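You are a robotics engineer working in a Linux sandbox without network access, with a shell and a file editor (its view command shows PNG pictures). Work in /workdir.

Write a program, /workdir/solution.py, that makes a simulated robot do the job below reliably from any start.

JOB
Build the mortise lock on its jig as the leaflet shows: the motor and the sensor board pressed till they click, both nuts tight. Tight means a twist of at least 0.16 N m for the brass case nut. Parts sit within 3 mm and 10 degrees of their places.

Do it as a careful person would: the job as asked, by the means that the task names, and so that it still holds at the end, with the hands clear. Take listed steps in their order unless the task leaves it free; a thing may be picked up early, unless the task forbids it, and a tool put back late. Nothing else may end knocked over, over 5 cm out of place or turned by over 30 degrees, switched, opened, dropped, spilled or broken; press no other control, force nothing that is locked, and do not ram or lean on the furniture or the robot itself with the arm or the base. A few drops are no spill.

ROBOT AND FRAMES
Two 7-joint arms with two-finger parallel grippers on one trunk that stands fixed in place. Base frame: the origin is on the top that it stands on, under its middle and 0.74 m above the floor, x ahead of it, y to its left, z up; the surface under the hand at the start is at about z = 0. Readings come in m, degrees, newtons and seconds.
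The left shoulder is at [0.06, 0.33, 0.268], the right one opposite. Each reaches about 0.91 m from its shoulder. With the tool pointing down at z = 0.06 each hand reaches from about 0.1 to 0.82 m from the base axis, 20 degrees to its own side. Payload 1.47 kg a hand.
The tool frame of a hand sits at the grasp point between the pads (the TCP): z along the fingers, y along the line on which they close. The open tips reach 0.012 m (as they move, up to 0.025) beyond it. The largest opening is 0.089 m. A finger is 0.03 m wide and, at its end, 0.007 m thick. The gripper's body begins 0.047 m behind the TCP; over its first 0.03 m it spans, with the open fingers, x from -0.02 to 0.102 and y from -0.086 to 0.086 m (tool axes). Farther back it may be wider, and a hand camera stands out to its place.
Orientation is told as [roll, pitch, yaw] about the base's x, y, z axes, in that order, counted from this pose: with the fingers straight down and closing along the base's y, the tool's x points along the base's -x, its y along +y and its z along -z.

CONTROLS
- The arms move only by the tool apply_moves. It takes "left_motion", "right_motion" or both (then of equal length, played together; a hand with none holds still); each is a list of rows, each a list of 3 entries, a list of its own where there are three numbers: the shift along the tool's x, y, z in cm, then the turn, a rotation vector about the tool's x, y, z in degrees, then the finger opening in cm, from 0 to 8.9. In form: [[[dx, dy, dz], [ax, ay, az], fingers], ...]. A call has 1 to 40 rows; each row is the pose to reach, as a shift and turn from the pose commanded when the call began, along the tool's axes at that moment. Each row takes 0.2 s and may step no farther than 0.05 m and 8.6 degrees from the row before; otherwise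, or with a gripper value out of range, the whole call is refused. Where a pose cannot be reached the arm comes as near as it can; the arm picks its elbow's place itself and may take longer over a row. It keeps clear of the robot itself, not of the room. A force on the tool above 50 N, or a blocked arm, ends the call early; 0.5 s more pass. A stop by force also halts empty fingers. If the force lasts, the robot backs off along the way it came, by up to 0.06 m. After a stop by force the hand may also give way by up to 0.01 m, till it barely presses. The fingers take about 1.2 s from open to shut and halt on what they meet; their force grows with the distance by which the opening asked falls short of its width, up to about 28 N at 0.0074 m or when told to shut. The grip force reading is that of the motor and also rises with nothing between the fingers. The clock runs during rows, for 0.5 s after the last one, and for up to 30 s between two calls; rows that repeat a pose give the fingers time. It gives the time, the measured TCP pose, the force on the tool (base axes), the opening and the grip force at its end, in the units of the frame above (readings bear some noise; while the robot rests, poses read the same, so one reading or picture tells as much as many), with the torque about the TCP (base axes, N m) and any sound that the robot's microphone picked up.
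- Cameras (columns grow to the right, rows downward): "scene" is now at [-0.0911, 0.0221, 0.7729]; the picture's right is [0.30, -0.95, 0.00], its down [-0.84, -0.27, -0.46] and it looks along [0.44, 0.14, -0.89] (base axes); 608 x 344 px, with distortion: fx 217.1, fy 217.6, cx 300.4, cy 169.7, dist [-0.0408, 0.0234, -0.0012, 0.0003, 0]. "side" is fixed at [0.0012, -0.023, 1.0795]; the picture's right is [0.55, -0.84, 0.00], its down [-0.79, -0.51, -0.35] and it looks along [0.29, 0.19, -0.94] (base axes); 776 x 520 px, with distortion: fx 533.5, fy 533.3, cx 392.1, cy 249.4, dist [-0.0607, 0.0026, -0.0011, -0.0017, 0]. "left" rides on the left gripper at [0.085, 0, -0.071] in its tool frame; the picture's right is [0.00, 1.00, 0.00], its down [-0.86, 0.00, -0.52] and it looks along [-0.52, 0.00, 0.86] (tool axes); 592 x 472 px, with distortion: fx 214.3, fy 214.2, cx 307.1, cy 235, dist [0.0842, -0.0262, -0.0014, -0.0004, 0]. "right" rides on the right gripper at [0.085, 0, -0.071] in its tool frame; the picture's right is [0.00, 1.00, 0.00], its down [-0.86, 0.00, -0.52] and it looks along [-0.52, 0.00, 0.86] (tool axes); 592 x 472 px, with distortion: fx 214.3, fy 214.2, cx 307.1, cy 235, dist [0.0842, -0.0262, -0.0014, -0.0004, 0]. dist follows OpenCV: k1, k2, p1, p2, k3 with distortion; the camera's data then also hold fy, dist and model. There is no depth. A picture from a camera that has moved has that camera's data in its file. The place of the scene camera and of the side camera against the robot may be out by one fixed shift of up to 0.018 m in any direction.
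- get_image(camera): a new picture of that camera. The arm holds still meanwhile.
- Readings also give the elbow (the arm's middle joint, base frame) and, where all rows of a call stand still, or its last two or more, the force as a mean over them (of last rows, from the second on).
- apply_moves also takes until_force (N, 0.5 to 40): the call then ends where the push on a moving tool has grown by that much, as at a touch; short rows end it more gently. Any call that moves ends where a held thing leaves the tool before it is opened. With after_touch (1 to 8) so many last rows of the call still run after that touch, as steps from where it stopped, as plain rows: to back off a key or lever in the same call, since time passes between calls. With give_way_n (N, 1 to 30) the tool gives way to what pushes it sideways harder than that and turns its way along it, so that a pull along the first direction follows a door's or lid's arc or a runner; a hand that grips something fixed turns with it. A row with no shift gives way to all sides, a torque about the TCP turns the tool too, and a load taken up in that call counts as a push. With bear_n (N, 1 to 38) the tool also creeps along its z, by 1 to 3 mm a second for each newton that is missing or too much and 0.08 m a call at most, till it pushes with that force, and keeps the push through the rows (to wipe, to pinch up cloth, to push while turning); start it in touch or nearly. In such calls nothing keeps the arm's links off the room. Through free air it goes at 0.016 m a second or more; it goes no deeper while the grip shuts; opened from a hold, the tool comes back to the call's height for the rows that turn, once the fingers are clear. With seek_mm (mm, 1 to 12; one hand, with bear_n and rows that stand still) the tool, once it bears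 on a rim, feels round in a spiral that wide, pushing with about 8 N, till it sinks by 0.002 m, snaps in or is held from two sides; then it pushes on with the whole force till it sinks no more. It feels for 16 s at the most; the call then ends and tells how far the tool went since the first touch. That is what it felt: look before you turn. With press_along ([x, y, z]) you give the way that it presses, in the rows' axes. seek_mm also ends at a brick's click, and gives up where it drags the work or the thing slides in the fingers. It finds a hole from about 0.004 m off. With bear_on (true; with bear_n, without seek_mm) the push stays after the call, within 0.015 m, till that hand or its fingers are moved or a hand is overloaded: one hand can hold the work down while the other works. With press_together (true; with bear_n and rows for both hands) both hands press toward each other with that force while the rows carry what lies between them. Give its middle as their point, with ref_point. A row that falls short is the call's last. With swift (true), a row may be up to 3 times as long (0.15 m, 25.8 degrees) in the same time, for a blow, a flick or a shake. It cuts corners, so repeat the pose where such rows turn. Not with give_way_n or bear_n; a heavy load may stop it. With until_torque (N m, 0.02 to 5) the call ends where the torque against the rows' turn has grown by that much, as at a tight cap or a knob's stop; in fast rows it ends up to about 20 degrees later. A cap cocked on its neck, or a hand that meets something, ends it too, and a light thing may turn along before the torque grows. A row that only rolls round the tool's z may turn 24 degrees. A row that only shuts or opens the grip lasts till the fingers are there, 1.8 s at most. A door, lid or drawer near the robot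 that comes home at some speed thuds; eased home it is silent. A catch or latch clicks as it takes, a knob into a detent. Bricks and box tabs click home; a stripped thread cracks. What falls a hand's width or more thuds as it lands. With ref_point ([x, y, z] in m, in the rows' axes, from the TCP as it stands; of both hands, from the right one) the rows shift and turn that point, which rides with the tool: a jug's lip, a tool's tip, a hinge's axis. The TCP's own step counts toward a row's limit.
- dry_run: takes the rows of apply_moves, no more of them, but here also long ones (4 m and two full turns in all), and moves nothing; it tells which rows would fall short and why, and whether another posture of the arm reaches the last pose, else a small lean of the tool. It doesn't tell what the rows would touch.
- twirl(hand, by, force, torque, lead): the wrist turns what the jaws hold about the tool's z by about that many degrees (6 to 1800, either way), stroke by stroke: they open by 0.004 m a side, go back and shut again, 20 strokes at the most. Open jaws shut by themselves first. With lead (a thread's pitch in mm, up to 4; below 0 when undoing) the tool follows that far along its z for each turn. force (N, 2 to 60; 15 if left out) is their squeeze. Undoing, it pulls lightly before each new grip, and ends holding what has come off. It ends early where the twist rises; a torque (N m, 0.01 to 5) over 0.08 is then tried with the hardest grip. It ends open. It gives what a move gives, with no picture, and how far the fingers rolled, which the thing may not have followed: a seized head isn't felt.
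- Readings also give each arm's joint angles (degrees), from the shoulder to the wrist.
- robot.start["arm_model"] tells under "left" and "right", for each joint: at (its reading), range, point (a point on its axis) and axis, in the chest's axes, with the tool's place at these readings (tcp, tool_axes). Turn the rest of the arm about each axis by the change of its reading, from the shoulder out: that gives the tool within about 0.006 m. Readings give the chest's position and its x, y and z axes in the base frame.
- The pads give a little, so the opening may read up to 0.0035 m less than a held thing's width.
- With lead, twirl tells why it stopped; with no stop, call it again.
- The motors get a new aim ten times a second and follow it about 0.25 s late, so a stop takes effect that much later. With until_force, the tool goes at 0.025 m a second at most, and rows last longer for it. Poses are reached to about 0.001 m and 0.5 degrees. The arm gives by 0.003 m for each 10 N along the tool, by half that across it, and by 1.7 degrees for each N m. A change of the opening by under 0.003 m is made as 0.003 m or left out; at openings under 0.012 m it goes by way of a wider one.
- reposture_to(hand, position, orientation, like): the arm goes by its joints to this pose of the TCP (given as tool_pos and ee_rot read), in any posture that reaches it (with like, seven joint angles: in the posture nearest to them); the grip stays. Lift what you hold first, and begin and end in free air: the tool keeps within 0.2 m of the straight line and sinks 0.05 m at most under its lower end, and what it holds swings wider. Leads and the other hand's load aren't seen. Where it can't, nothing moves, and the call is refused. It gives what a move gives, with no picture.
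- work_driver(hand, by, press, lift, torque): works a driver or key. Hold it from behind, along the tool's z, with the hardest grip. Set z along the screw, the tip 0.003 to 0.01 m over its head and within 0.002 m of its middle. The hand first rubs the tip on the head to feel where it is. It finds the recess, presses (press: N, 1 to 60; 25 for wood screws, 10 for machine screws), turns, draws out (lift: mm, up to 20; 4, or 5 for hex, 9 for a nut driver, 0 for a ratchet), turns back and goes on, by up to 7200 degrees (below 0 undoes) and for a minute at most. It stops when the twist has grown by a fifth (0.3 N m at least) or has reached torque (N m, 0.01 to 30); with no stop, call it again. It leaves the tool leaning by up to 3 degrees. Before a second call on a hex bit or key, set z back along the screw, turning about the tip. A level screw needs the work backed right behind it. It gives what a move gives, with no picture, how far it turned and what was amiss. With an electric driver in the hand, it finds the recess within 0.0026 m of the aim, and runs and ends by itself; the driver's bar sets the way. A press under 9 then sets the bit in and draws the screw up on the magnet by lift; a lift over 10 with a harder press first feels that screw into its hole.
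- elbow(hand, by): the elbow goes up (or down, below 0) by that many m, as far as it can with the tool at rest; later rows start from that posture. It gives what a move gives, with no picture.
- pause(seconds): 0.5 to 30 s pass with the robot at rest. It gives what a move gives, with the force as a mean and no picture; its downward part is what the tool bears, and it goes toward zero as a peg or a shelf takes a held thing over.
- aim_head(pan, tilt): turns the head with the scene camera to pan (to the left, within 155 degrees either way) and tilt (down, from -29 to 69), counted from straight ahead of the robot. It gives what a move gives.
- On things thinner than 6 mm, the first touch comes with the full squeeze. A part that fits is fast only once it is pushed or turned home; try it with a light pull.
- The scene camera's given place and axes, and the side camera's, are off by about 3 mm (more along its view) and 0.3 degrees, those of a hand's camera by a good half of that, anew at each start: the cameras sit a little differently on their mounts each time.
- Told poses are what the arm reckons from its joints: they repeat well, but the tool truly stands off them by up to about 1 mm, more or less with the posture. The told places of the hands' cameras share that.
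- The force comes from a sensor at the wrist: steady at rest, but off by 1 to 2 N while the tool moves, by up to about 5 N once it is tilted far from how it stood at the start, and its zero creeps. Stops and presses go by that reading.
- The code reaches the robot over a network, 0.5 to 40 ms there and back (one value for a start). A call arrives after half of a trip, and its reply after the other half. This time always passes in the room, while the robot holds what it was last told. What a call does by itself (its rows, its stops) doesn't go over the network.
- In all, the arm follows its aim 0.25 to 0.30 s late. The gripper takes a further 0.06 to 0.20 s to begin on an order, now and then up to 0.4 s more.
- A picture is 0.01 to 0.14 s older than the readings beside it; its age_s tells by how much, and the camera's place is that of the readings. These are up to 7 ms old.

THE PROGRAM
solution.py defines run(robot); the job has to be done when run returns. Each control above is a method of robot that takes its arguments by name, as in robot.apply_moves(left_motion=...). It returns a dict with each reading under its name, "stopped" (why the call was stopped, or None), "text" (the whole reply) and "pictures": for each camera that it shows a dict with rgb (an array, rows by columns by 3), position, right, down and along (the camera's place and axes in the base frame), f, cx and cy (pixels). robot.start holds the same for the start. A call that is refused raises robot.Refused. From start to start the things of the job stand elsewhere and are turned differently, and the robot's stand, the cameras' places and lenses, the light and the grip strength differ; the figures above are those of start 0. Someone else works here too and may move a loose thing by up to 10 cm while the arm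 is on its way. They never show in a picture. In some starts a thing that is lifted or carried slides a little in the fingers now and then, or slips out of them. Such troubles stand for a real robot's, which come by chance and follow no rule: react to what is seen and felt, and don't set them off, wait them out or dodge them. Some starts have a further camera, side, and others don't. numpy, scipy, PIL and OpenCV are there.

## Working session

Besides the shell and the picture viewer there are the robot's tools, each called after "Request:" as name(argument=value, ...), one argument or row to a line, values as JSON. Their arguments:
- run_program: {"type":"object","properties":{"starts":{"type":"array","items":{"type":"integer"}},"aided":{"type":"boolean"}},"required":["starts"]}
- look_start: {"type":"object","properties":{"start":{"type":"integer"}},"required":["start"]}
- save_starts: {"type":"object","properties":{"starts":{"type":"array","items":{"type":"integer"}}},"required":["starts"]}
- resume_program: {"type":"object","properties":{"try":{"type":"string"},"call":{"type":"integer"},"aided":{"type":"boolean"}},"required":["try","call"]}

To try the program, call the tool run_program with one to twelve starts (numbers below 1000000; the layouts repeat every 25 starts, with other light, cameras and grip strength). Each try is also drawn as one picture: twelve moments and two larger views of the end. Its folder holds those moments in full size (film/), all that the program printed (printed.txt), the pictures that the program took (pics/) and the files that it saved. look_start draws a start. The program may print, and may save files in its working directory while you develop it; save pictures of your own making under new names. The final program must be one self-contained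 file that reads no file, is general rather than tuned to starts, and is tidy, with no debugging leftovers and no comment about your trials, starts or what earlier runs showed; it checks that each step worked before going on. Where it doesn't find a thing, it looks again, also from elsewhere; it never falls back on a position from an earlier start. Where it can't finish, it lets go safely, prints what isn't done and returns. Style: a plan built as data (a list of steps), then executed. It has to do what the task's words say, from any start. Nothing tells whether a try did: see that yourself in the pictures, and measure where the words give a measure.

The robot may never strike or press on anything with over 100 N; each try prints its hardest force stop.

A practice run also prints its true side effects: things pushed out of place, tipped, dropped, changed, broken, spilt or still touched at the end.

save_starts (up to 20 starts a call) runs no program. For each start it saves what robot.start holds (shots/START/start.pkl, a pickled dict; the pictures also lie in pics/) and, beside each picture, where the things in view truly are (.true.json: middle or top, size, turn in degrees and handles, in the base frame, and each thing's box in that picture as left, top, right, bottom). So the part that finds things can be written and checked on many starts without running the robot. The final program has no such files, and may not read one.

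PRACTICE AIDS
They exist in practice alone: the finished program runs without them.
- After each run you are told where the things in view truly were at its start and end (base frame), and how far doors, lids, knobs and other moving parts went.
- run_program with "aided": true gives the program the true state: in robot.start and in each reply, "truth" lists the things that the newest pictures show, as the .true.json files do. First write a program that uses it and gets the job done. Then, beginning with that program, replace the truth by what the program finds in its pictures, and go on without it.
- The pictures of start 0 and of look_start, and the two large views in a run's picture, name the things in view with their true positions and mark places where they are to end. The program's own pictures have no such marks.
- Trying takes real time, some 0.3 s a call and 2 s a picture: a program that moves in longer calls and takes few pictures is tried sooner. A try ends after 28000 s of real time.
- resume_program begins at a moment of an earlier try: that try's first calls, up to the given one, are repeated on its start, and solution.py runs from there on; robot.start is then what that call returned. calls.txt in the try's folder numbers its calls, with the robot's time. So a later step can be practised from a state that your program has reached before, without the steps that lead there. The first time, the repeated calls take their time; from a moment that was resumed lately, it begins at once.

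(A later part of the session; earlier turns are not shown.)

```bash
cd /workdir && cat src/d_find.py src/e_arm.py
```

```text
# ---------------------------------------------------------------- finding things by colour and outline

# Ranges of log(red / green), log(blue / green) and log brightness, all measured against the mat.
COLOURS = {
    'mat': (-0.2, 0.2, -0.08, 0.08, -1.2, 0.4),
    'black': (0.35, 0.7, 0.1, 0.4, -3.0, -0.65),
    'grey': (0.48, 0.62, 0.24, 0.38, -0.5, 0.4),
    'steel': (0.45, 0.65, 0.15, 0.36, -0.5, 1.2),
    'white': (0.53, 0.66, 0.17, 0.32, 0.42, 1.2),
    'print': (0.45, 1.1, -0.2, 0.36, -1.5, 1.2),
    'brass': (0.6, 0.92, -1.2, -0.1, -0.8, 1.2),
    'yellow': (0.58, 0.82, -1.0, -0.3, -0.3, 1.2),
    'bronze': (0.8, 1.05, -0.35, -0.08, -1.1, 0.3),
    'orange': (0.95, 1.4, -0.65, -0.12, -0.4, 0.8),
    'card': (0.75, 1.25, -0.8, -0.15, -0.8, 0.9),
    'red': (1.15, 2.6, -0.12, 0.25, -0.9, 0.6),
    'blue': (-0.2, 0.25, 0.65, 1.2, -0.8, 0.6),
    'green': (-1.5, -0.4, -0.55, -0.15, -1.3, 0.1),
}


def colour_image(view, colour):
    """How well each pixel fits a colour, from 0 to 1."""
    if not view.colours:
        rgb = view.rgb + 4
        green = (rgb[..., 0] < 0.74 * rgb[..., 1]) & (rgb[..., 2] < 0.92 * rgb[..., 1]) & (view.free > 0)
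        mat = np.median(rgb[green], 0) if green.any() else np.array([65.0, 114.0, 86.0])
        logs = np.log(rgb / mat)
        view.colours['measures'] = (logs[..., 0] - logs[..., 1], logs[..., 2] - logs[..., 1],
                                    np.log((rgb / mat * [0.48, 1, 0.67]).max(2)))
    if colour not in view.colours:
        ranges = np.reshape(COLOURS[colour], (3, 2))
        miss = sum(((m - np.clip(m, *r)) / soft) ** 2
                   for m, r, soft in zip(view.colours['measures'], ranges, (0.12, 0.1, 0.25)))
        view.colours[colour] = np.exp(-miss).astype(np.float16)
    return view.colours[colour].astype(np.float32)


def cover_up(view, mask, shape, placement, grow=0):
    """Clears the pixels of a mask that a shape covers."""
    for piece in shape.solids:
        points = apply(inv(view.pose) @ placement, piece.points)
        if (points[:, 2] < 10).any():
            a, b = points[points[:, 2] >= 10, None], points[None, points[:, 2] < 10]
            points = np.r_[a[:, 0], (a + (b - a) * (a[..., 2:] - 10) / (a[..., 2:] - b[..., 2:])).reshape(-1, 3)]
        if len(points):
            outline = cv2.convexHull(np.round(view.project(points)).astype(np.int32))
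            cv2.fillConvexPoly(mask, outline, 0)
            if grow:
                cv2.polylines(mask, [outline], True, 0, 2 * grow)


class Chart:
    """What some pictures show on a level plane, cell by cell."""
    CELL = 2.0

    def __init__(self, views, z):
        eyes = np.array([v.pose[:3, 3] for v in views])
        reach = np.maximum(1.5 * eyes[:, 2:], 200)
        self.z, self.corner = z, (eyes[:, :2] - reach).min(0)
        self.size = np.ceil(((eyes[:, :2] + reach).max(0) - self.corner) / self.CELL).astype(int) + 1
        self.weight, self.sheets, self.layers = np.zeros(self.size, np.float32), [], {}
        for view, eye, r in zip(views, eyes, reach):
            window = tuple(slice(a, b) for a, b in zip(self.cells(eye[:2] - r), self.cells(eye[:2] + r)))
            xy = self.corner + self.CELL * np.moveaxis(np.mgrid[window], 0, -1)
            points = np.dstack([xy, np.full(xy.shape[:2], z)])
            uv = view.pixels(points).astype(np.float32)
            distance = norm(points - eye, axis=2)
            weight = view.look_up(view.free, uv) * ((eye[2] - z) / distance) ** 4 * (250 / distance) ** 2
            self.weight[window] += weight
            self.sheets.append((view, window, uv, weight.astype(np.float32)))

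    def cells(self, xy):
        return np.clip(np.round((xy - self.corner) / self.CELL).astype(int), 0, self.size - 1)

    def table(self):
        """The cells within the outline of the mat."""
        mat = ndimage.binary_opening(self.layer('mat', True) > 0.6, iterations=3)
        inside = np.zeros(self.size, np.uint8)
        if mat.any():
            cv2.fillConvexPoly(inside, cv2.convexHull(np.argwhere(mat)[:, ::-1].astype(np.int32)), 1)
        return inside > 0

    def bare_spots(self):
        """Points on the mat, each with the radius of bare mat around it."""
        mat = ndimage.binary_closing(self.layer('mat', True) > 0.5, iterations=2)
        radius = self.CELL * ndimage.distance_transform_edt(mat)[::10, ::10]
        return level(self.corner + 10 * self.CELL * np.argwhere(radius > 0), radius[radius > 0])

    def taken(self, things):
        """The cells that known things fill."""
        cells = np.zeros(self.size, np.uint8)
        for thing in things:
            for piece in thing.shape.solids:
                points = apply(thing.pose, piece.points)
                if points[:, 2].max() > self.z - 4:
                    outline = np.round((points[:, :2] - self.corner) / self.CELL).astype(np.int32)
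                    cv2.fillConvexPoly(cells, cv2.convexHull(outline[:, ::-1].copy()), 1)
        return cells > 0

    def layer(self, colour, any_view=False):
        """A colour's fit in each cell: the mean of the pictures, or the best of them."""
        if (colour, any_view) not in self.layers:
            layer = np.zeros(self.size, np.float32)
            for view, window, uv, weight in self.sheets:
                seen = view.look_up(colour_image(view, colour), uv)
                if any_view:
                    layer[window] = np.maximum(layer[window], seen * (weight > 0))
                else:
                    layer[window] += seen * weight / (self.weight[window] + 1e-9)
            self.layers[colour, any_view] = layer
        return self.layers[colour, any_view]


@functools.cache
def stencil(shape):
    """Sample points on a shape's top, by colour, and on a ring around it."""
    size = (shape.high - shape.low)[:2]
    step, band = max(1.0, np.sqrt(size.prod()) / 30), 1.5 + size.max() / 80
    axes = [np.arange(a - 3 * band, b + 3 * band, step) for a, b in zip(shape.low[:2], shape.high[:2])]
    grid = level(np.stack(np.meshgrid(*axes), -1).reshape(-1, 2), 0.0)
    outside, colours = np.full(len(grid), np.inf), np.full(len(grid), '', object)
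    for piece in sorted((p for p in shape.pieces if p.colour or p.flat), key=lambda p: p.points[:, 2].max()):
        if np.ptp(piece.points[:, :2], axis=0).min() > 0:
            sides = ConvexHull(piece.points[:, :2]).equations
            gap = (grid[:, :2] @ sides[:, :2].T + sides[:, 2]).max(1)
            outside = np.minimum(outside, gap)
            colours[gap < 0] = np.where(gap[gap < 0] < -0.6 * band, piece.colour, '')
            grid[gap < 0, 2] = piece.points[:, 2].max() - max(np.ptp(piece.points[:, 2]) - 20, 0) / 2
    groups = {c: grid[colours == c] for c in sorted(set(colours) - {'', 'green'})}
    shuffle = np.random.default_rng(0).permutation
    ring = grid[(outside > band) & (outside < 3 * band)]
    return {c: shuffle(g)[:120 // len(groups)] for c, g in groups.items()}, shuffle(ring)[:160]


def colour_match(views, shape, placement):
    """How well a shape's top shows its colours at this pose, from 0 to 1."""
    shares = []
    for colour, points in stencil(shape)[0].items():
        fit, count = 0.0, 0
        for view in views:
            uv = view.pixels(apply(placement, points))[None]
            seen = view.look_up(view.free, uv) > 0
            fit += view.look_up(colour_image(view, colour), uv)[seen].sum()
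            count += seen.sum()
        shares.append((fit + 0.5) / (count + 2))
    return float(np.exp(np.mean(np.log(shares))))


def clearest(views, shape, placement, count):
    """The pictures that show a thing best."""
    points = apply(placement, shape.points)

    def worth(view):
        ray = points.mean(0) - view.pose[:3, 3]
        return view.look_up(view.free, view.pixels(points)[None]).mean() * ray[2] ** 2 / norm(ray) ** 4

    return sorted((v for v in views if worth(v) > 0), key=worth, reverse=True)[:count]


@dataclass(eq=False)
class Thing:
    """Something on the table, and how to search for it."""
    name: str
    period: float = 360.0       # the turn after which it looks the same; 0 if it is round
    levels: tuple = (10,)       # heights at which it shows its colours
    foot: float = 0.0           # the height at which it rests
    ground: tuple = ('mat',)    # the colours around it; none for any but its own
    tall: bool = False          # furniture: it hides things, and faces the robot
    pose: np.ndarray = None
    last: np.ndarray = None     # where it was before it was lost

    def lose(self):
        if self.pose is not None:
            self.pose, self.last = None, self.pose[:2, 3]

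    @property
    def shape(self):
        return SHAPES[self.name]

    @property
    def large(self):
        return (self.shape.high - self.shape.low).max() > 150

    def clearance(self, points):
        return self.shape.clearance(apply(inv(self.pose), points))


class Search:
    """Looks for things in one set of pictures."""

    def __init__(self, views):
        self.views, self.charts = views, {}

    def find(self, thing, others, hints=()):
        """The best fit of a thing that keeps clear of the others, or None; hints are poses worth trying."""
        for z in set(thing.levels) - set(self.charts):
            self.charts[z] = Chart(self.views, z)
        charts, shape, best = [self.charts[z] for z in thing.levels], thing.shape, (0.0, None)
        prior, reach = ([10, 10, 0, 0, 0, 4], 12) if thing.large else ([4, 4, 0, 0, 0, 8 if thing.period else 0], 6)
        candidates = self._candidates(charts, thing, charts[0].taken(others))
        top = max((score for score, _ in candidates), default=0.0)
        for score, guess in [(max(top, 0.5), upright(hint)) for hint in hints] + candidates:
            guess[2, 3] = thing.foot
            views = clearest(self.views, shape, guess, 6 if thing.large else 3)
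            if not views:
                continue
            fit = fit_pose(shape, views, guess, prior, reach)
            fit = fit_pose(shape, views, fit.pose, prior, reach / 2 + 1)
            middle = apply(fit.pose, [[*(shape.low + shape.high)[:2] / 2, shape.high[2] / 2]])
            colour = colour_match(views, shape, fit.pose) if not thing.tall else 1.0
            trace('candidate', thing.name, score, fit.match, colour, untwist(fit.pose))
            if score * colour * fit.match ** 2 > best[0] and min(o.clearance(middle)[0] for o in others) > 0:
                best = (score * colour * fit.match ** 2, fit)
        return best[1] if best[0] > (0.01 if thing.large else 0.035) else None

    @staticmethod
    def _candidates(charts, thing, taken):
        """The places and turns at which a thing's stencil best fits the charts."""
        (groups, ring), chart = stencil(thing.shape), charts[0]
        unknown = taken | (chart.weight == 0)
        inside = {c: np.min([np.where(k.weight > 0, k.layer(c), chart.layer(c)) * (1 - 0.8 * k.layer('mat', True))
                             for k in charts], 0) for c in groups}
        key = min(groups, key=lambda c: inside[c].sum())
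        around = np.max([chart.layer(g, True) for g in thing.ground], 0) if thing.ground else 1 - inside[key]
        anchor = groups[key][norm(groups[key] - groups[key].mean(0), axis=1).argmin(), :2]
        radius = norm(thing.shape.points[:, :2] - anchor, axis=1).max()
        stride, margin = int(1 + radius / 45), int((radius + 40) / chart.CELL)
        free = chart.table & ~taken
        likely = ndimage.maximum_filter((inside[key] > 0.25) & free, int(radius / 2) if thing.large else 1) & free
        seeds = np.argwhere(likely[::stride, ::stride]) * stride
        if not len(seeds):
            return []

        def evidence(fit, doubt, blind):
            fit = np.pad(np.where(unknown, blind, fit), margin, constant_values=blind)
            return np.log(doubt + (1 - doubt) * fit).astype(np.float32).ravel()

        tests = [(points, evidence(inside[c], 0.08, 0.3) / len(groups)) for c, points in groups.items()]
        tests.append((ring, evidence(around, 0.15, 0.6)))
        pitch = np.array([chart.size[1] + 2 * margin, 1])
        start, xy, period = (seeds + margin) @ pitch, chart.corner + chart.CELL * seeds, max(thing.period, 1)
        yaws = np.arange(-120, -59, 3) if thing.tall else np.arange(0, period, 15 if radius < 20 else 10 if radius < 60 else 5)
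        scores, found = np.ones((len(yaws), len(seeds))), []
        for row, yaw in zip(scores, yaws):
            for points, layer in tests:
                steps = np.round((points[:, :2] - anchor) @ pose(yaw=yaw)[:2, :2].T / chart.CELL).astype(int)
                row *= np.exp(layer[start[:, None] + steps @ pitch].mean(1))
        while len(found) < 6 and scores.max() > max([0.1] + [0.55 * score for score, _ in found]):
            i, j = np.unravel_index(scores.argmax(), scores.shape)
            found.append((scores[i, j], pose(*xy[j], 0, yaws[i]) @ pose(*-anchor)))
            alike = np.abs(wrap(yaws - yaws[i], period)) < 40
            scores[np.ix_(alike, norm(xy - xy[j], axis=1) < max(10, radius / 2))] = 0
        return found


# ---------------------------------------------------------------- the hands and their moves

DOWN = np.diag([-1.0, 1.0, -1.0, 1.0])
WIDEST = 88.0
COLUMNS = {'right': np.array([60.0, -330.0]), 'left': np.array([60.0, 330.0])}


def hand_pose(x, y, z, yaw, lean=(0.0, 0.0)):
    """A tool pose with the fingers down; at yaw 0 they close along y and the camera is toward -x."""
    return twist([x, y, z, *lean, 0.0]) @ pose(yaw=yaw) @ DOWN


def split(tool):
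    """The position, yaw and lean that make up a tool pose."""
    up = -tool[:3, 2]
    axis = np.array([-up[1], up[0]])
    lean = axis / max(norm(axis), 1e-9) * np.degrees(np.arctan2(norm(axis), up[2]))
    return tool[:3, 3].copy(), yaw_of(twist([0, 0, 0, *-lean, 0]) @ tool @ DOWN), lean


def raised(tool, rise):
    """The tool drawn back along its fingers until it stands that much higher."""
    return tool @ pose(z=rise / tool[2, 2])


def aloft(tool, height):
    """The tool drawn back a little and then lifted, until it stands at least that high."""
    back = raised(tool, np.clip(height - tool[2, 3], 0, -80 * tool[2, 2]))
    return pose(z=max(height - back[2, 3], 0)) @ back


def tip_reach(opening):
    """How far the fingertips reach beyond the TCP."""
    return np.sqrt(55.0 ** 2 - (opening / 2 - 9) ** 2) - 30


def skin(x0, x1, y0, y1, z0, z1, steps, margin):
    """Points on the faces of a box, each with the margin that it needs."""
    axes = [np.linspace(a, b, int(np.ceil((b - a) / s)) + 1) for a, b, s in zip((x0, y0, z0), (x1, y1, z1), steps)]
    grid = np.stack(np.meshgrid(*axes, indexing='ij'), -1)
    outer = np.ones(grid.shape[:3], bool)
    outer[1:-1, 1:-1, 1:-1] = False
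    return level(grid[outer], margin)


@functools.cache
def skin_of(shape):
    """Points on the faces of the box around a shape."""
    return skin(*np.c_[shape.low, shape.high].ravel(), (6, 6, 30), 0)[:, :3]


# Boxes in the tool's axes; a finger's are counted from the inner edge of its tip.
FINGER = (((-15.2, 15.2, 0, 7, -40, 0), (2.6, 3.5, 10), 0), ((-8, 8, 7, 14.1, -40, -7), (2.7, 2.4, 11), 0),
          ((-12, 12, 0, 24, -55, -35), (6, 6, 20), 1), ((-12, 12, 10, 42, -75, -47), (6, 6, 14), 2))
PALM = (((-21, 21, -52, 52, -77, -47), (7, 7, 30), 3), ((-38, 38, -52, 52, -150, -77), (19, 18, 37), 3),
        ((66, 104, -22, 22, -110, -52), (7, 7, 29), 3), ((-48, 48, -48, 48, -300, -150), (24, 24, 50), 5))
FINGER_SKIN, PALM_SKIN = (np.concatenate([skin(*b, s, m) for b, s, m in boxes]) for boxes in (FINGER, PALM))
FINGER_SHAPE = Shape([block(*b) for b, _, _ in FINGER])
# Points on the hand, and how far the robot keeps each from the columns' axes.
GUARDS = np.array([[0, 30, -30, 121], [0, -30, -30, 121], [0, 30, -60, 128], [0, -30, -60, 128],
                   [0, 0, -250, 177], [85, 0, -90, 98]], float)


def finger_poses(opening):
    return [pose(yaw=side) @ pose(0, opening / 2, tip_reach(opening)) for side in (0, 180)]


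def hand_skin(opening):
    fingers = [level(apply(T, FINGER_SKIN[:, :3]), FINGER_SKIN[:, 3]) for T in finger_poses(opening)]
    return np.concatenate(fingers + [PALM_SKIN])


class Setback(Exception):
    """Something didn't go as planned; the step can be tried anew."""


class Arm:
    """One arm with its gripper and camera."""

    def __init__(self, robot, side):
        self.robot, self.side, self.base = robot, side, COLUMNS[side]
        self.mount = np.eye(4)          # the camera's measured pose against its told one
        self.calibrated = False
        self.held = self.hold = None    # the part in the fingers and its pose in the tool's frame
        self.width = 0.0                # the part's width between the pads
        self.heard = ''
        self.read(robot.start)
        self.aim, self.gap = self.tool, WIDEST

    def read(self, reply):
        turn = np.eye(4)
        turn[:3, :3] = Rotation.from_euler('xyz', reply[f'{self.side}_ee_rot'], degrees=True).as_matrix()
        self.tool = pose(*1000 * np.array(reply[f'{self.side}_tool_pos'])) @ turn @ DOWN
        self.opening = 1000 * reply[f'{self.side}_opening']
        self.force = np.array(reply[f'{self.side}_ft_force'])
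        self.reply = reply
        self.heard += reply.get('heard') or ''
        return reply

    def polar(self, point):
        """A point's distance and bearing from the arm's column."""
        offset = point[:2] - self.base
        return norm(offset), np.degrees(np.arctan2(offset[1], offset[0]))

    def wrist(self, tool):
        """A pose's yaw against its bearing; the wrist can't turn through 0."""
        return (split(tool)[1] - self.polar(tool[:3, 3])[1]) % 360

    def strain(self, tool):
        """A cost for how hard a pose is to reach."""
        distance, wrist = self.polar(tool[:3, 3])[0], self.wrist(tool)
        end, guards = min(wrist, 360 - wrist), apply(tool, GUARDS[:, :3])[:, :2]
        spare = (cdist(list(COLUMNS.values()), guards) - GUARDS[:, 3]).min()
        if distance > 800 or end < 8 or spare < -6:
            return np.inf
        return (distance / 400 + max(45 - end, 0) / 15 + max(260 - distance, 0) * max(100 - end, 0) / 2000
                + max(12 - spare, 0) / 5)

    @property
    def span(self):
        return self.width if self.held else self.gap

    def at(self, distance, bearing):
        return self.base + distance * np.array([np.cos(np.radians(bearing)), np.sin(np.radians(bearing))])

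    def route(self, start, goal, step=40.0, turn=8.0):
        """Poses from start to goal: round the column if the way is long, and within the wrist's range."""
        (p, yaw0, lean0), (q, yaw1, lean1) = split(start), split(goal)
        (r0, a0), (r1, a1) = self.polar(p), self.polar(q)
        yaw0, yaw1 = a0 + (yaw0 - a0) % 360, a1 + (yaw1 - a1) % 360
        curved = norm(q - p) > 120
        length = norm([r1 - r0, max(r0, r1) * np.radians(a1 - a0), q[2] - p[2]]) if curved else norm(q - p)
        count = int(np.ceil(max(length / step, np.hypot(yaw1 - yaw0, norm(lean1 - lean0)) / turn, 1)))
        poses = []
        for t in np.arange(1, count + 1) / count:
            point = p + (q - p) * t
            if curved:
                point[:2] = self.at(r0 + (r1 - r0) * t, a0 + (a1 - a0) * t)
            poses.append(hand_pose(*point, yaw0 + (yaw1 - yaw0) * t, lean0 + (lean1 - lean0) * t))
        return poses

    def course(self, stops, step=40.0, turn=8.0):
        return [T for a, b in zip([self.aim] + stops, stops) for T in self.route(a, b, step, turn)]

    def rows(self, poses):
        moves = [untwist(inv(self.aim) @ T) for T in poses]
        for before, move in zip(moves, moves[1:]):
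            if norm(move[3:] - before[3:]) > 180:
                move[3:] *= 1 - 360 / norm(move[3:])
        return {f'{self.side}_motion': [[(m[:3] / 10).tolist(), m[3:].tolist(), self.gap / 10] for m in moves]}

    def reaches(self, stops):
        poses = self.course(stops, 100, 30)
        answer = self.robot.dry_run(**self.rows(poses[::-1][::len(poses) // 41 + 1][::-1]))['text']
        trace('dry', self.side, answer)
        return 'short' not in answer

    def play(self, poses, **guard):
        """Runs through the poses and tells whether a guard ended the move."""
        for first in range(0, len(poses), 40):
            batch = poses[first:first + 40]
            stopped = self.read(self.robot.apply_moves(**self.rows(batch), **guard))['stopped']
            miss = untwist(inv(batch[-1]) @ self.tool)
            off = norm(miss[:3]) > 5 or norm(miss[3:]) > 3
            if guard and stopped:
                self.aim = min(self.course(batch, 0.25), key=lambda T: norm((T - self.tool)[:3, 3]))
            else:
                self.aim = self.tool if stopped or off else batch[-1] @ twist(0.3 * miss)
            trace('play', self, len(batch), guard, stopped, miss)
            if self.held and self.opening < self.width - 4:
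                raise Setback(f'the {self.held.name} left the fingers')
            if guard and stopped:
                return True
            if stopped or (off and not guard):
                raise Setback(f'the {self.side} arm did not get through: {stopped}')
        return False

    def go(self, *stops, step=40.0):
        poses = self.course(list(stops), step)
        self.play(poses + poses[-1:])

    def feel(self, *stops, step=1.5, force=4.0):
        """Creeps along the stops and tells whether something was touched on the way."""
        return self.play(self.course(list(stops), step), until_force=force)

    def push(self, goal):
        """Aims at a pose beyond what the hand touches, so that the arm's spring presses on it."""
        poses = self.course([goal], 1.5)
        stopped = self.read(self.robot.apply_moves(**self.rows(poses + poses[-1:])))['stopped']
        self.aim = self.tool if stopped else goal
        trace('play', self, len(poses), 'push', stopped, untwist(inv(goal) @ self.tool))

    def set_gap(self, gap):
        gap = min(gap, WIDEST)
        if gap != self.gap:
            self.gap = gap
            self.read(self.robot.apply_moves(**self.rows([self.aim])))

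    def lift_elbow(self):
        self.read(self.robot.elbow(hand=self.side, by=0.3))

    def picture(self):
        view = View(self.robot.get_image(camera=self.side)['pictures'][self.side])
        view.arm, view.tool, view.pose = self, self.tool, view.told @ self.mount
        view.free[int(view.centre[1] + 0.73 * view.focal[1]):] = 0
        for finger in finger_poses(self.width if self.held else self.opening):
            cover_up(view, view.free, FINGER_SHAPE, self.tool @ finger, 1 if self.calibrated else 5)
        trace('picture', view)
        return view
```

```bash
cd /workdir && cat src/f_plan.py src/g_bench.py
```

```text
# ---------------------------------------------------------------- the plan

@dataclass
class Grip:
    """A family of ways to hold a part, in the part's frame; the first of each list is the best."""
    width: float
    tips: tuple                 # heights of the fingertips
    shifts: tuple = (0,)        # places along the fingers' width
    turns: tuple = (90,)        # 90 closes along the part's x, 0 along its y
    centre: tuple = (0, 0)
    squares: bool = True        # whether the pads turn the part square to themselves

    def tools(self):
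        """Each tool pose with a cost for its rank."""
        ranked = itertools.product(enumerate(self.tips), enumerate(self.shifts), enumerate(self.turns), (0, 180))
        for (i, tips), (j, shift), (k, turn), flip in ranked:
            place = pose(*self.centre, 0, turn) @ pose(shift, 0, tips + tip_reach(self.width), flip)
            yield 0.5 * i + 0.15 * j + 0.15 * k, place @ DOWN


@functools.cache
def pinches(shape):
    """Grips of any turn and lean whose pads meet a shape on opposite spots: cost, tool pose and width."""
    found = []
    for turn, lean in itertools.product(range(0, 360, 15), (0, 15, -15, 30, -30, 45, 60)):
        options = []
        for tips, shift in itertools.product((1.5, 0.35 * shape.high[2], 0.72 * shape.high[2]), range(-36, 37, 4)):
            # The frame of the fingertips, with their lowest corner at the given height.
            frame = pose(*shape.centre[:2], tips, turn) @ twist([shift, 0, 0, 0, lean, 0]) @ pose(-15.2 * np.sign(lean))
            points = apply(inv(frame), shape.surface)
            depth = np.minimum(points[:, 2], 15.2 - np.abs(points[:, 0]))
            if depth.max() < 2:
                continue
            sides = points[depth > -1, 1].min(), points[depth > -1, 1].max()
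            spots = [(depth >= 2) & (np.abs(points[:, 1] - side) < 0.5) for side in sides]
            width = sides[1] - sides[0]
            if not (spots[0].any() and spots[1].any() and 4 < width < WIDEST - 12 and tips >= 1.5):
                continue
            if cdist(*(points[spot][:, ::2] for spot in spots)).min() < 1.5 + 0.1 * width:
                bite = min(depth[spot].max() for spot in spots)
                lever = norm(np.mean([shape.surface[spot].mean(0) for spot in spots], 0)[:2] - shape.centre[:2])
                cost = abs(lean) / 25 + 0.3 * max(6 - bite, 0) + lever / 15 + width / 40 + 0.5 * (turn % 90 > 0)
                options.append((cost, frame @ pose(0, np.mean(sides), tip_reach(width)) @ DOWN, width))
        found += sorted(options, key=lambda option: option[0])[:12:2]
    return found


@dataclass
class Step:
    """One part and its seat in the jig's frame."""
    part: str
    seat: tuple
    grip: Grip
    drop: float = 0.0           # how far over its seat it is let go, where the fingers can't follow
    shy: float = None           # down to this height it keeps a little off the faceplate
    finish: str = 'set'         # set, press, screw or plug


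ROUND = (0, 3, -3, 6, -6)
HUB = Grip(13.8, (11,), ROUND, squares=False)
SLEEVE = Grip(12.9, (10, 13), ROUND, squares=False)
NUT = Grip(23.6, (11, 12.5), squares=False)

PLAN = [
    Step('spring', (-70, -28.3, 0), Grip(10.8, (2.2,), (4, 6)), drop=3.6),
    Step('latch bolt', (-70, 17.2, 0), Grip(24, (6,), (14, 12)), shy=15),
    Step('dead bolt', (4, 4.05, 0), Grip(33.8, (6,), (27.5, 25)), shy=21),
    Step('follower', (*RING, 0), Grip(24.4, (7, 12.5), (3, 0, 6), (0, 15, -15), squares=False)),
    Step('brass tumbler', (4, -5, 4), Grip(21.6, (-1.2,), (-14.5, -12)), drop=1.6),
    Step('blue tumbler', (4, -5, 8), Grip(21.6, (-1.2,), (-14.5,)), drop=1.6),
    Step('copper tumbler', (4, -5, 12), Grip(25.9, (-1.2,), (-14,), centre=(-2.15, 0)), drop=1.6),
    Step('sensor board', (46, 40.5, 0), Grip(25.2, (7.8,), (-7.9,), centre=(0.3, 0)), shy=14, finish='press'),
    Step('motor', (79, -7.8, 0), Grip(20, (6.5,), (-12, -14, -10)), finish='press'),
    Step('black gear', (*SMALL_PIN, 0), HUB),
    Step('white gear', (*LARGE_PIN, 0), HUB),
    Step('sleeve', (*POSTS[0], 0), SLEEVE),
    Step('sleeve', (*POSTS[1], 0), SLEEVE),
    Step('cover', (0, 0, 4.3), Grip(25.5, (20.3,), (0, 3, -3), centre=(4, -1)), shy=20),
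    Step('nut', (*POSTS[0], 22.8), NUT, finish='screw'),
    Step('nut', (*POSTS[1], 22.8), NUT, finish='screw'),
    Step('bar', (*RING, 0), Grip(8, (48,)), finish='plug'),
]


def inventory():
    """All that is searched for, the most distinct things first."""
    on_tray = ('white', 'mat')
    return ([Thing('jig', foot=FLOOR), Thing('tray', 180, (6,)), Thing('cover'),
             Thing('large carton', 180, (4, 102), ground=(), tall=True),
             Thing('small carton', 180, (4, 81), ground=(), tall=True),
             Thing('leaflet', 360, (4,), tall=True)]
            + [Thing(f'{metal} tumbler', 360, (18,), 16, on_tray) for metal in ('brass', 'blue', 'copper')]
            + [Thing('bar', 90, (50,), 8, on_tray), Thing('dead bolt', 360, (6,)), Thing('latch bolt', 360, (6,)),
               Thing('motor'), Thing('white gear', 0), Thing('nut', 0), Thing('nut', 0), Thing('follower', 360, (14,)),
               Thing('black gear', 0), Thing('sensor board'), Thing('spring', 180, (6,)),
               Thing('sleeve', 0), Thing('sleeve', 0)])


# Where each hand looks over the table from: distance and bearing from its column, and yaw against the bearing.
STATIONS = {
    'right': ((330, 65, 180), (440, 55, 270), (440, 27, 270), (440, 2, 270), (400, 0, 180), (240, 10, 180),
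              (250, 48, 180)),
    'left': ((250, 70, 180), (430, 55, 180), (440, 33, 90), (490, 14, 30), (410, -38, 90), (440, -15, 180),
             (440, 11, 180), (240, 35, 180), (230, -5, 180), (240, -45, 180)),
}
LOOKOUT = 220.0
PARKED = {'left': hand_pose(200, 620, 300, -115), 'right': hand_pose(330, -400, 250, 165)}


# ---------------------------------------------------------------- what is where, and how to get there

class Bench:
    """Both arms and all that is known about the table."""

    def __init__(self, robot):
        self.robot = robot
        self.arms = [Arm(robot, side) for side in ('right', 'left')]
        self.fixed = [Thing('column', pose=pose(*arm.base), tall=True) for arm in self.arms]
        self.fixed.append(Thing('pole', pose=pose(), tall=True))
        self.things = inventory()
        self.jig, self.tray = self.things[:2]
        self.fitted = {}                # the parts in the lock, with their poses in the jig's frame
        self.bare = None                # points of bare mat, each with the free radius around it
        self.working = None

    def known(self, *apart):
        return [t for t in self.fixed + self.things if t.pose is not None and t not in apart]

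    def room(self, arm, tools, opening, apart=(), laden=True):
        """The least gap between the things and the hand with its load, over some tool poses."""
        skin = hand_skin(opening)
        if arm.held and laden:
            load = skin_of(arm.held.shape)
            skin = np.r_[skin, level(apply(arm.hold, load), 0)]
        points = np.concatenate([apply(T, skin[:, :3]) for T in tools])
        margins = np.tile(skin[:, 3], len(tools))
        low = points[:, 2] < 130
        gaps = [(points[:, 2] - margins).min() + 2]
        for thing in self.known(arm.held, *apart):
            near = slice(None) if thing.tall else low
            gaps.append((thing.clearance(points[near]) - margins[near]).min(initial=99) - 3 * thing.tall)
        return min(gaps)

    def lifted(self, arm, tool, opening, rise, gap=6.0):
        """The tool drawn back by at least the rise, until it is in free air."""
        for more in np.arange(0, 300, 8):
            if self.room(arm, [raised(tool, rise + more)], opening) > gap:
                break
        return raised(tool, rise + more)

    def paths(self, arm, start, goal):
        """Free ways from one free pose to another: the lowest first, then those by way of open air."""
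        enough = min(8.0, self.room(arm, [start, goal], arm.span) - 1)
        bearing = (arm.polar(start[:3, 3])[1] + arm.polar(goal[:3, 3])[1]) / 2
        for detour, height in itertools.product((False, True), (0, 90, 110, 140, 180, 230, 300)):
            via = [hand_pose(*arm.at(330, bearing), max(height, 180), bearing + 180)] * detour
            first, last = ([aloft(T, height)] * int(height > T[2, 3] + 1) for T in (start, goal))
            stops = first + via + last + [goal]
            poses = [T for a, b in zip([start] + stops, stops) for T in arm.route(a, b, 16, 10)]
            if self.room(arm, poses, arm.span) > enough:
                yield stops

    def travel(self, arm, goal):
        self.take_turn(arm)
        before = arm.wrist(arm.aim)
        stops = next((stops for stops in self.paths(arm, arm.aim, goal) if arm.reaches(stops)), None)
        if stops is None:
            raise Setback(f'there is no free way for the {arm.side} hand')
        arm.go(*stops)
        if abs(arm.wrist(goal) - before) > 40:
            arm.lift_elbow()

    def take_turn(self, arm):
        """Parks the other arm, so that only one is over the table."""
        if self.working not in (None, arm):
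            self.travel(self.working, PARKED[self.working.side])
        self.working = arm

    def look(self, arm, *tools):
        views = []
        for tool in tools:
            self.travel(arm, tool)
            views.append(arm.picture())
            for thing in self.known():
                if thing.tall:
                    cover_up(views[-1], views[-1].free, thing.shape, thing.pose, 2)
        return views

    def sweep(self, arm):
        """Pictures from all of an arm's stations."""
        return self.look(arm, *[hand_pose(*arm.at(distance, bearing), LOOKOUT, bearing + yaw)
                                for distance, bearing, yaw in STATIONS[arm.side]])

    def spot(self, thing, search):
        """Takes a thing's pose from a search; tells whether it was found."""
        hints = [] if thing.pose is None else [thing.pose]
        if thing.name == 'bar' and self.tray.pose is not None:
            hints += [self.tray.pose @ pose(yaw=turn) @ pose(*SOCKET) for turn in (0, 180)]
        fit = search.find(thing, self.known(thing), hints)
        trace('found', thing, fit)
        if fit:
            thing.pose = fit.pose
        return bool(fit)

    def survey(self):
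        """Looks over the whole table, calibrates both cameras on the jig and finds everything."""
        for arm in self.arms[::-1]:
            arm.go(pose(z=20) @ arm.aim)
        self.arms[1].go(PARKED['left'])
        views = [view for arm in self.arms for view in self.sweep(arm)]
        search = Search(views)
        for thing in self.things:
            if thing.large:
                self.spot(thing, search)
        if self.jig.pose is None:
            raise Setback('the jig is not to be seen')
        for arm in self.arms[::-1]:
            self.calibrate(arm)
        for view in views:
            view.pose = view.told @ view.arm.mount
        search = Search(views)
        for thing in self.things:
            if thing is not self.jig and self.spot(thing, search) and thing.name == 'bar':
                self.fixed.append(Thing('socket', pose=pose(z=-thing.foot) @ thing.pose))
        self.bare = Chart(views, 0).bare_spots()

    def calibrate(self, arm):
        """Finds how the camera sits on the hand from pictures of the jig at three yaws."""
        middle = self.jig.pose[:2, 3]
        bearing = arm.polar(middle)[1]
        tools = [hand_pose(*middle, 102, bearing + yaw) for yaw in (90, 180, 270)]
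        views = self.look(arm, *[self.lifted(arm, T, arm.span, 0) for T in tools])
        cameras, fit = [inv(v.told) @ self.jig.pose for v in views], None
        for reach in (10, 6, 3):
            fit = fit_edges(self.jig.shape, views, lambda x: [twist(x[6:]) @ C @ twist(x[:6]) for C in cameras],
                            [3, 3, 0.01, 0.05, 0.05, 1, 2, 2, 2, 0.25, 0.25, 0.25], reach, start=fit and fit.x)
        arm.mount, arm.calibrated = inv(twist(fit.x[6:])), True
        self.jig.pose = self.jig.pose @ twist(fit.x[:6])
        trace('calibrated', arm, fit, self.jig.pose)

    def see(self, part, views):
        """Measures a loose part in close pictures; tells whether it is about where it was thought to be."""
        before = part.pose
        if self.spot(part, Search(views)):
            turn = yaw_of(inv(before) @ part.pose)
            turn -= wrap(turn, part.period) if part.period else 0
            guesses = [part.pose @ pose(yaw=flip - turn) for flip in (0, 180)[:1 + ('tumbler' in part.name)]]
            prior = [2, 2, 0.7, 0.2, 0.2, 4 if part.period else 0]
            fit = max((fit_pose(part.shape, views, guess, prior, 5) for guess in guesses), key=lambda f: f.match)
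            colour = colour_match(views, part.shape, fit.pose)
            trace('see', part, views, fit, colour)
            if fit.match > 0.3 and colour > 0.35:
                part.pose = fit.pose
                return norm(untwist(inv(before) @ fit.pose)[[0, 1, 5]] * [1, 1, 0.3]) < 4
        part.pose = before
        part.lose()
        return False

    def hunt(self, part):
        """Searches for a lost part, first from over its last place and then all over the table."""
        arm, views = self.working, []
        if part.last is not None:
            distance, bearing = arm.polar(part.last)
            tools = [hand_pose(*arm.at(np.clip(distance, 240, 480), bearing), LOOKOUT, bearing + yaw) for yaw in (130, 230)]
            views = self.look(arm, *[self.lifted(arm, T, arm.span, 0) for T in tools])
            if self.spot(part, Search(views)):
                return
        views += [view for arm in sorted(self.arms, key=lambda a: a is not self.working) for view in self.sweep(arm)]
        if not self.spot(part, Search(views)):
            raise Setback(f'the {part.name} is not to be seen')

    def see_jig(self, views):
        """Measures the jig in close pictures, with what is fitted or held as cover."""
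        pieces = [Piece(apply(T, p.points), edges='none') for part, T in self.fitted.items() for p in part.shape.solids]
        masks = [view.free.copy() for view in views]
        for view, mask in zip(views, masks):
            if view.arm.held:
                cover_up(view, mask, view.arm.held.shape, view.tool @ view.arm.hold, 3)
        shape = Shape(self.jig.shape.pieces + pieces)
        fit = fit_pose(shape, views, pose(*self.jig.pose[:2, 3], FLOOR, yaw_of(self.jig.pose)),
                       [2, 2, 1, 0.15, 0.15, 0.5], 6, masks)
        trace('jig', shape, views, fit)
        if fit.match < 0.3:
            raise Setback('the jig does not look as it should')
        self.jig.pose = fit.pose
        for part, T in self.fitted.items():
            part.pose = fit.pose @ T
```

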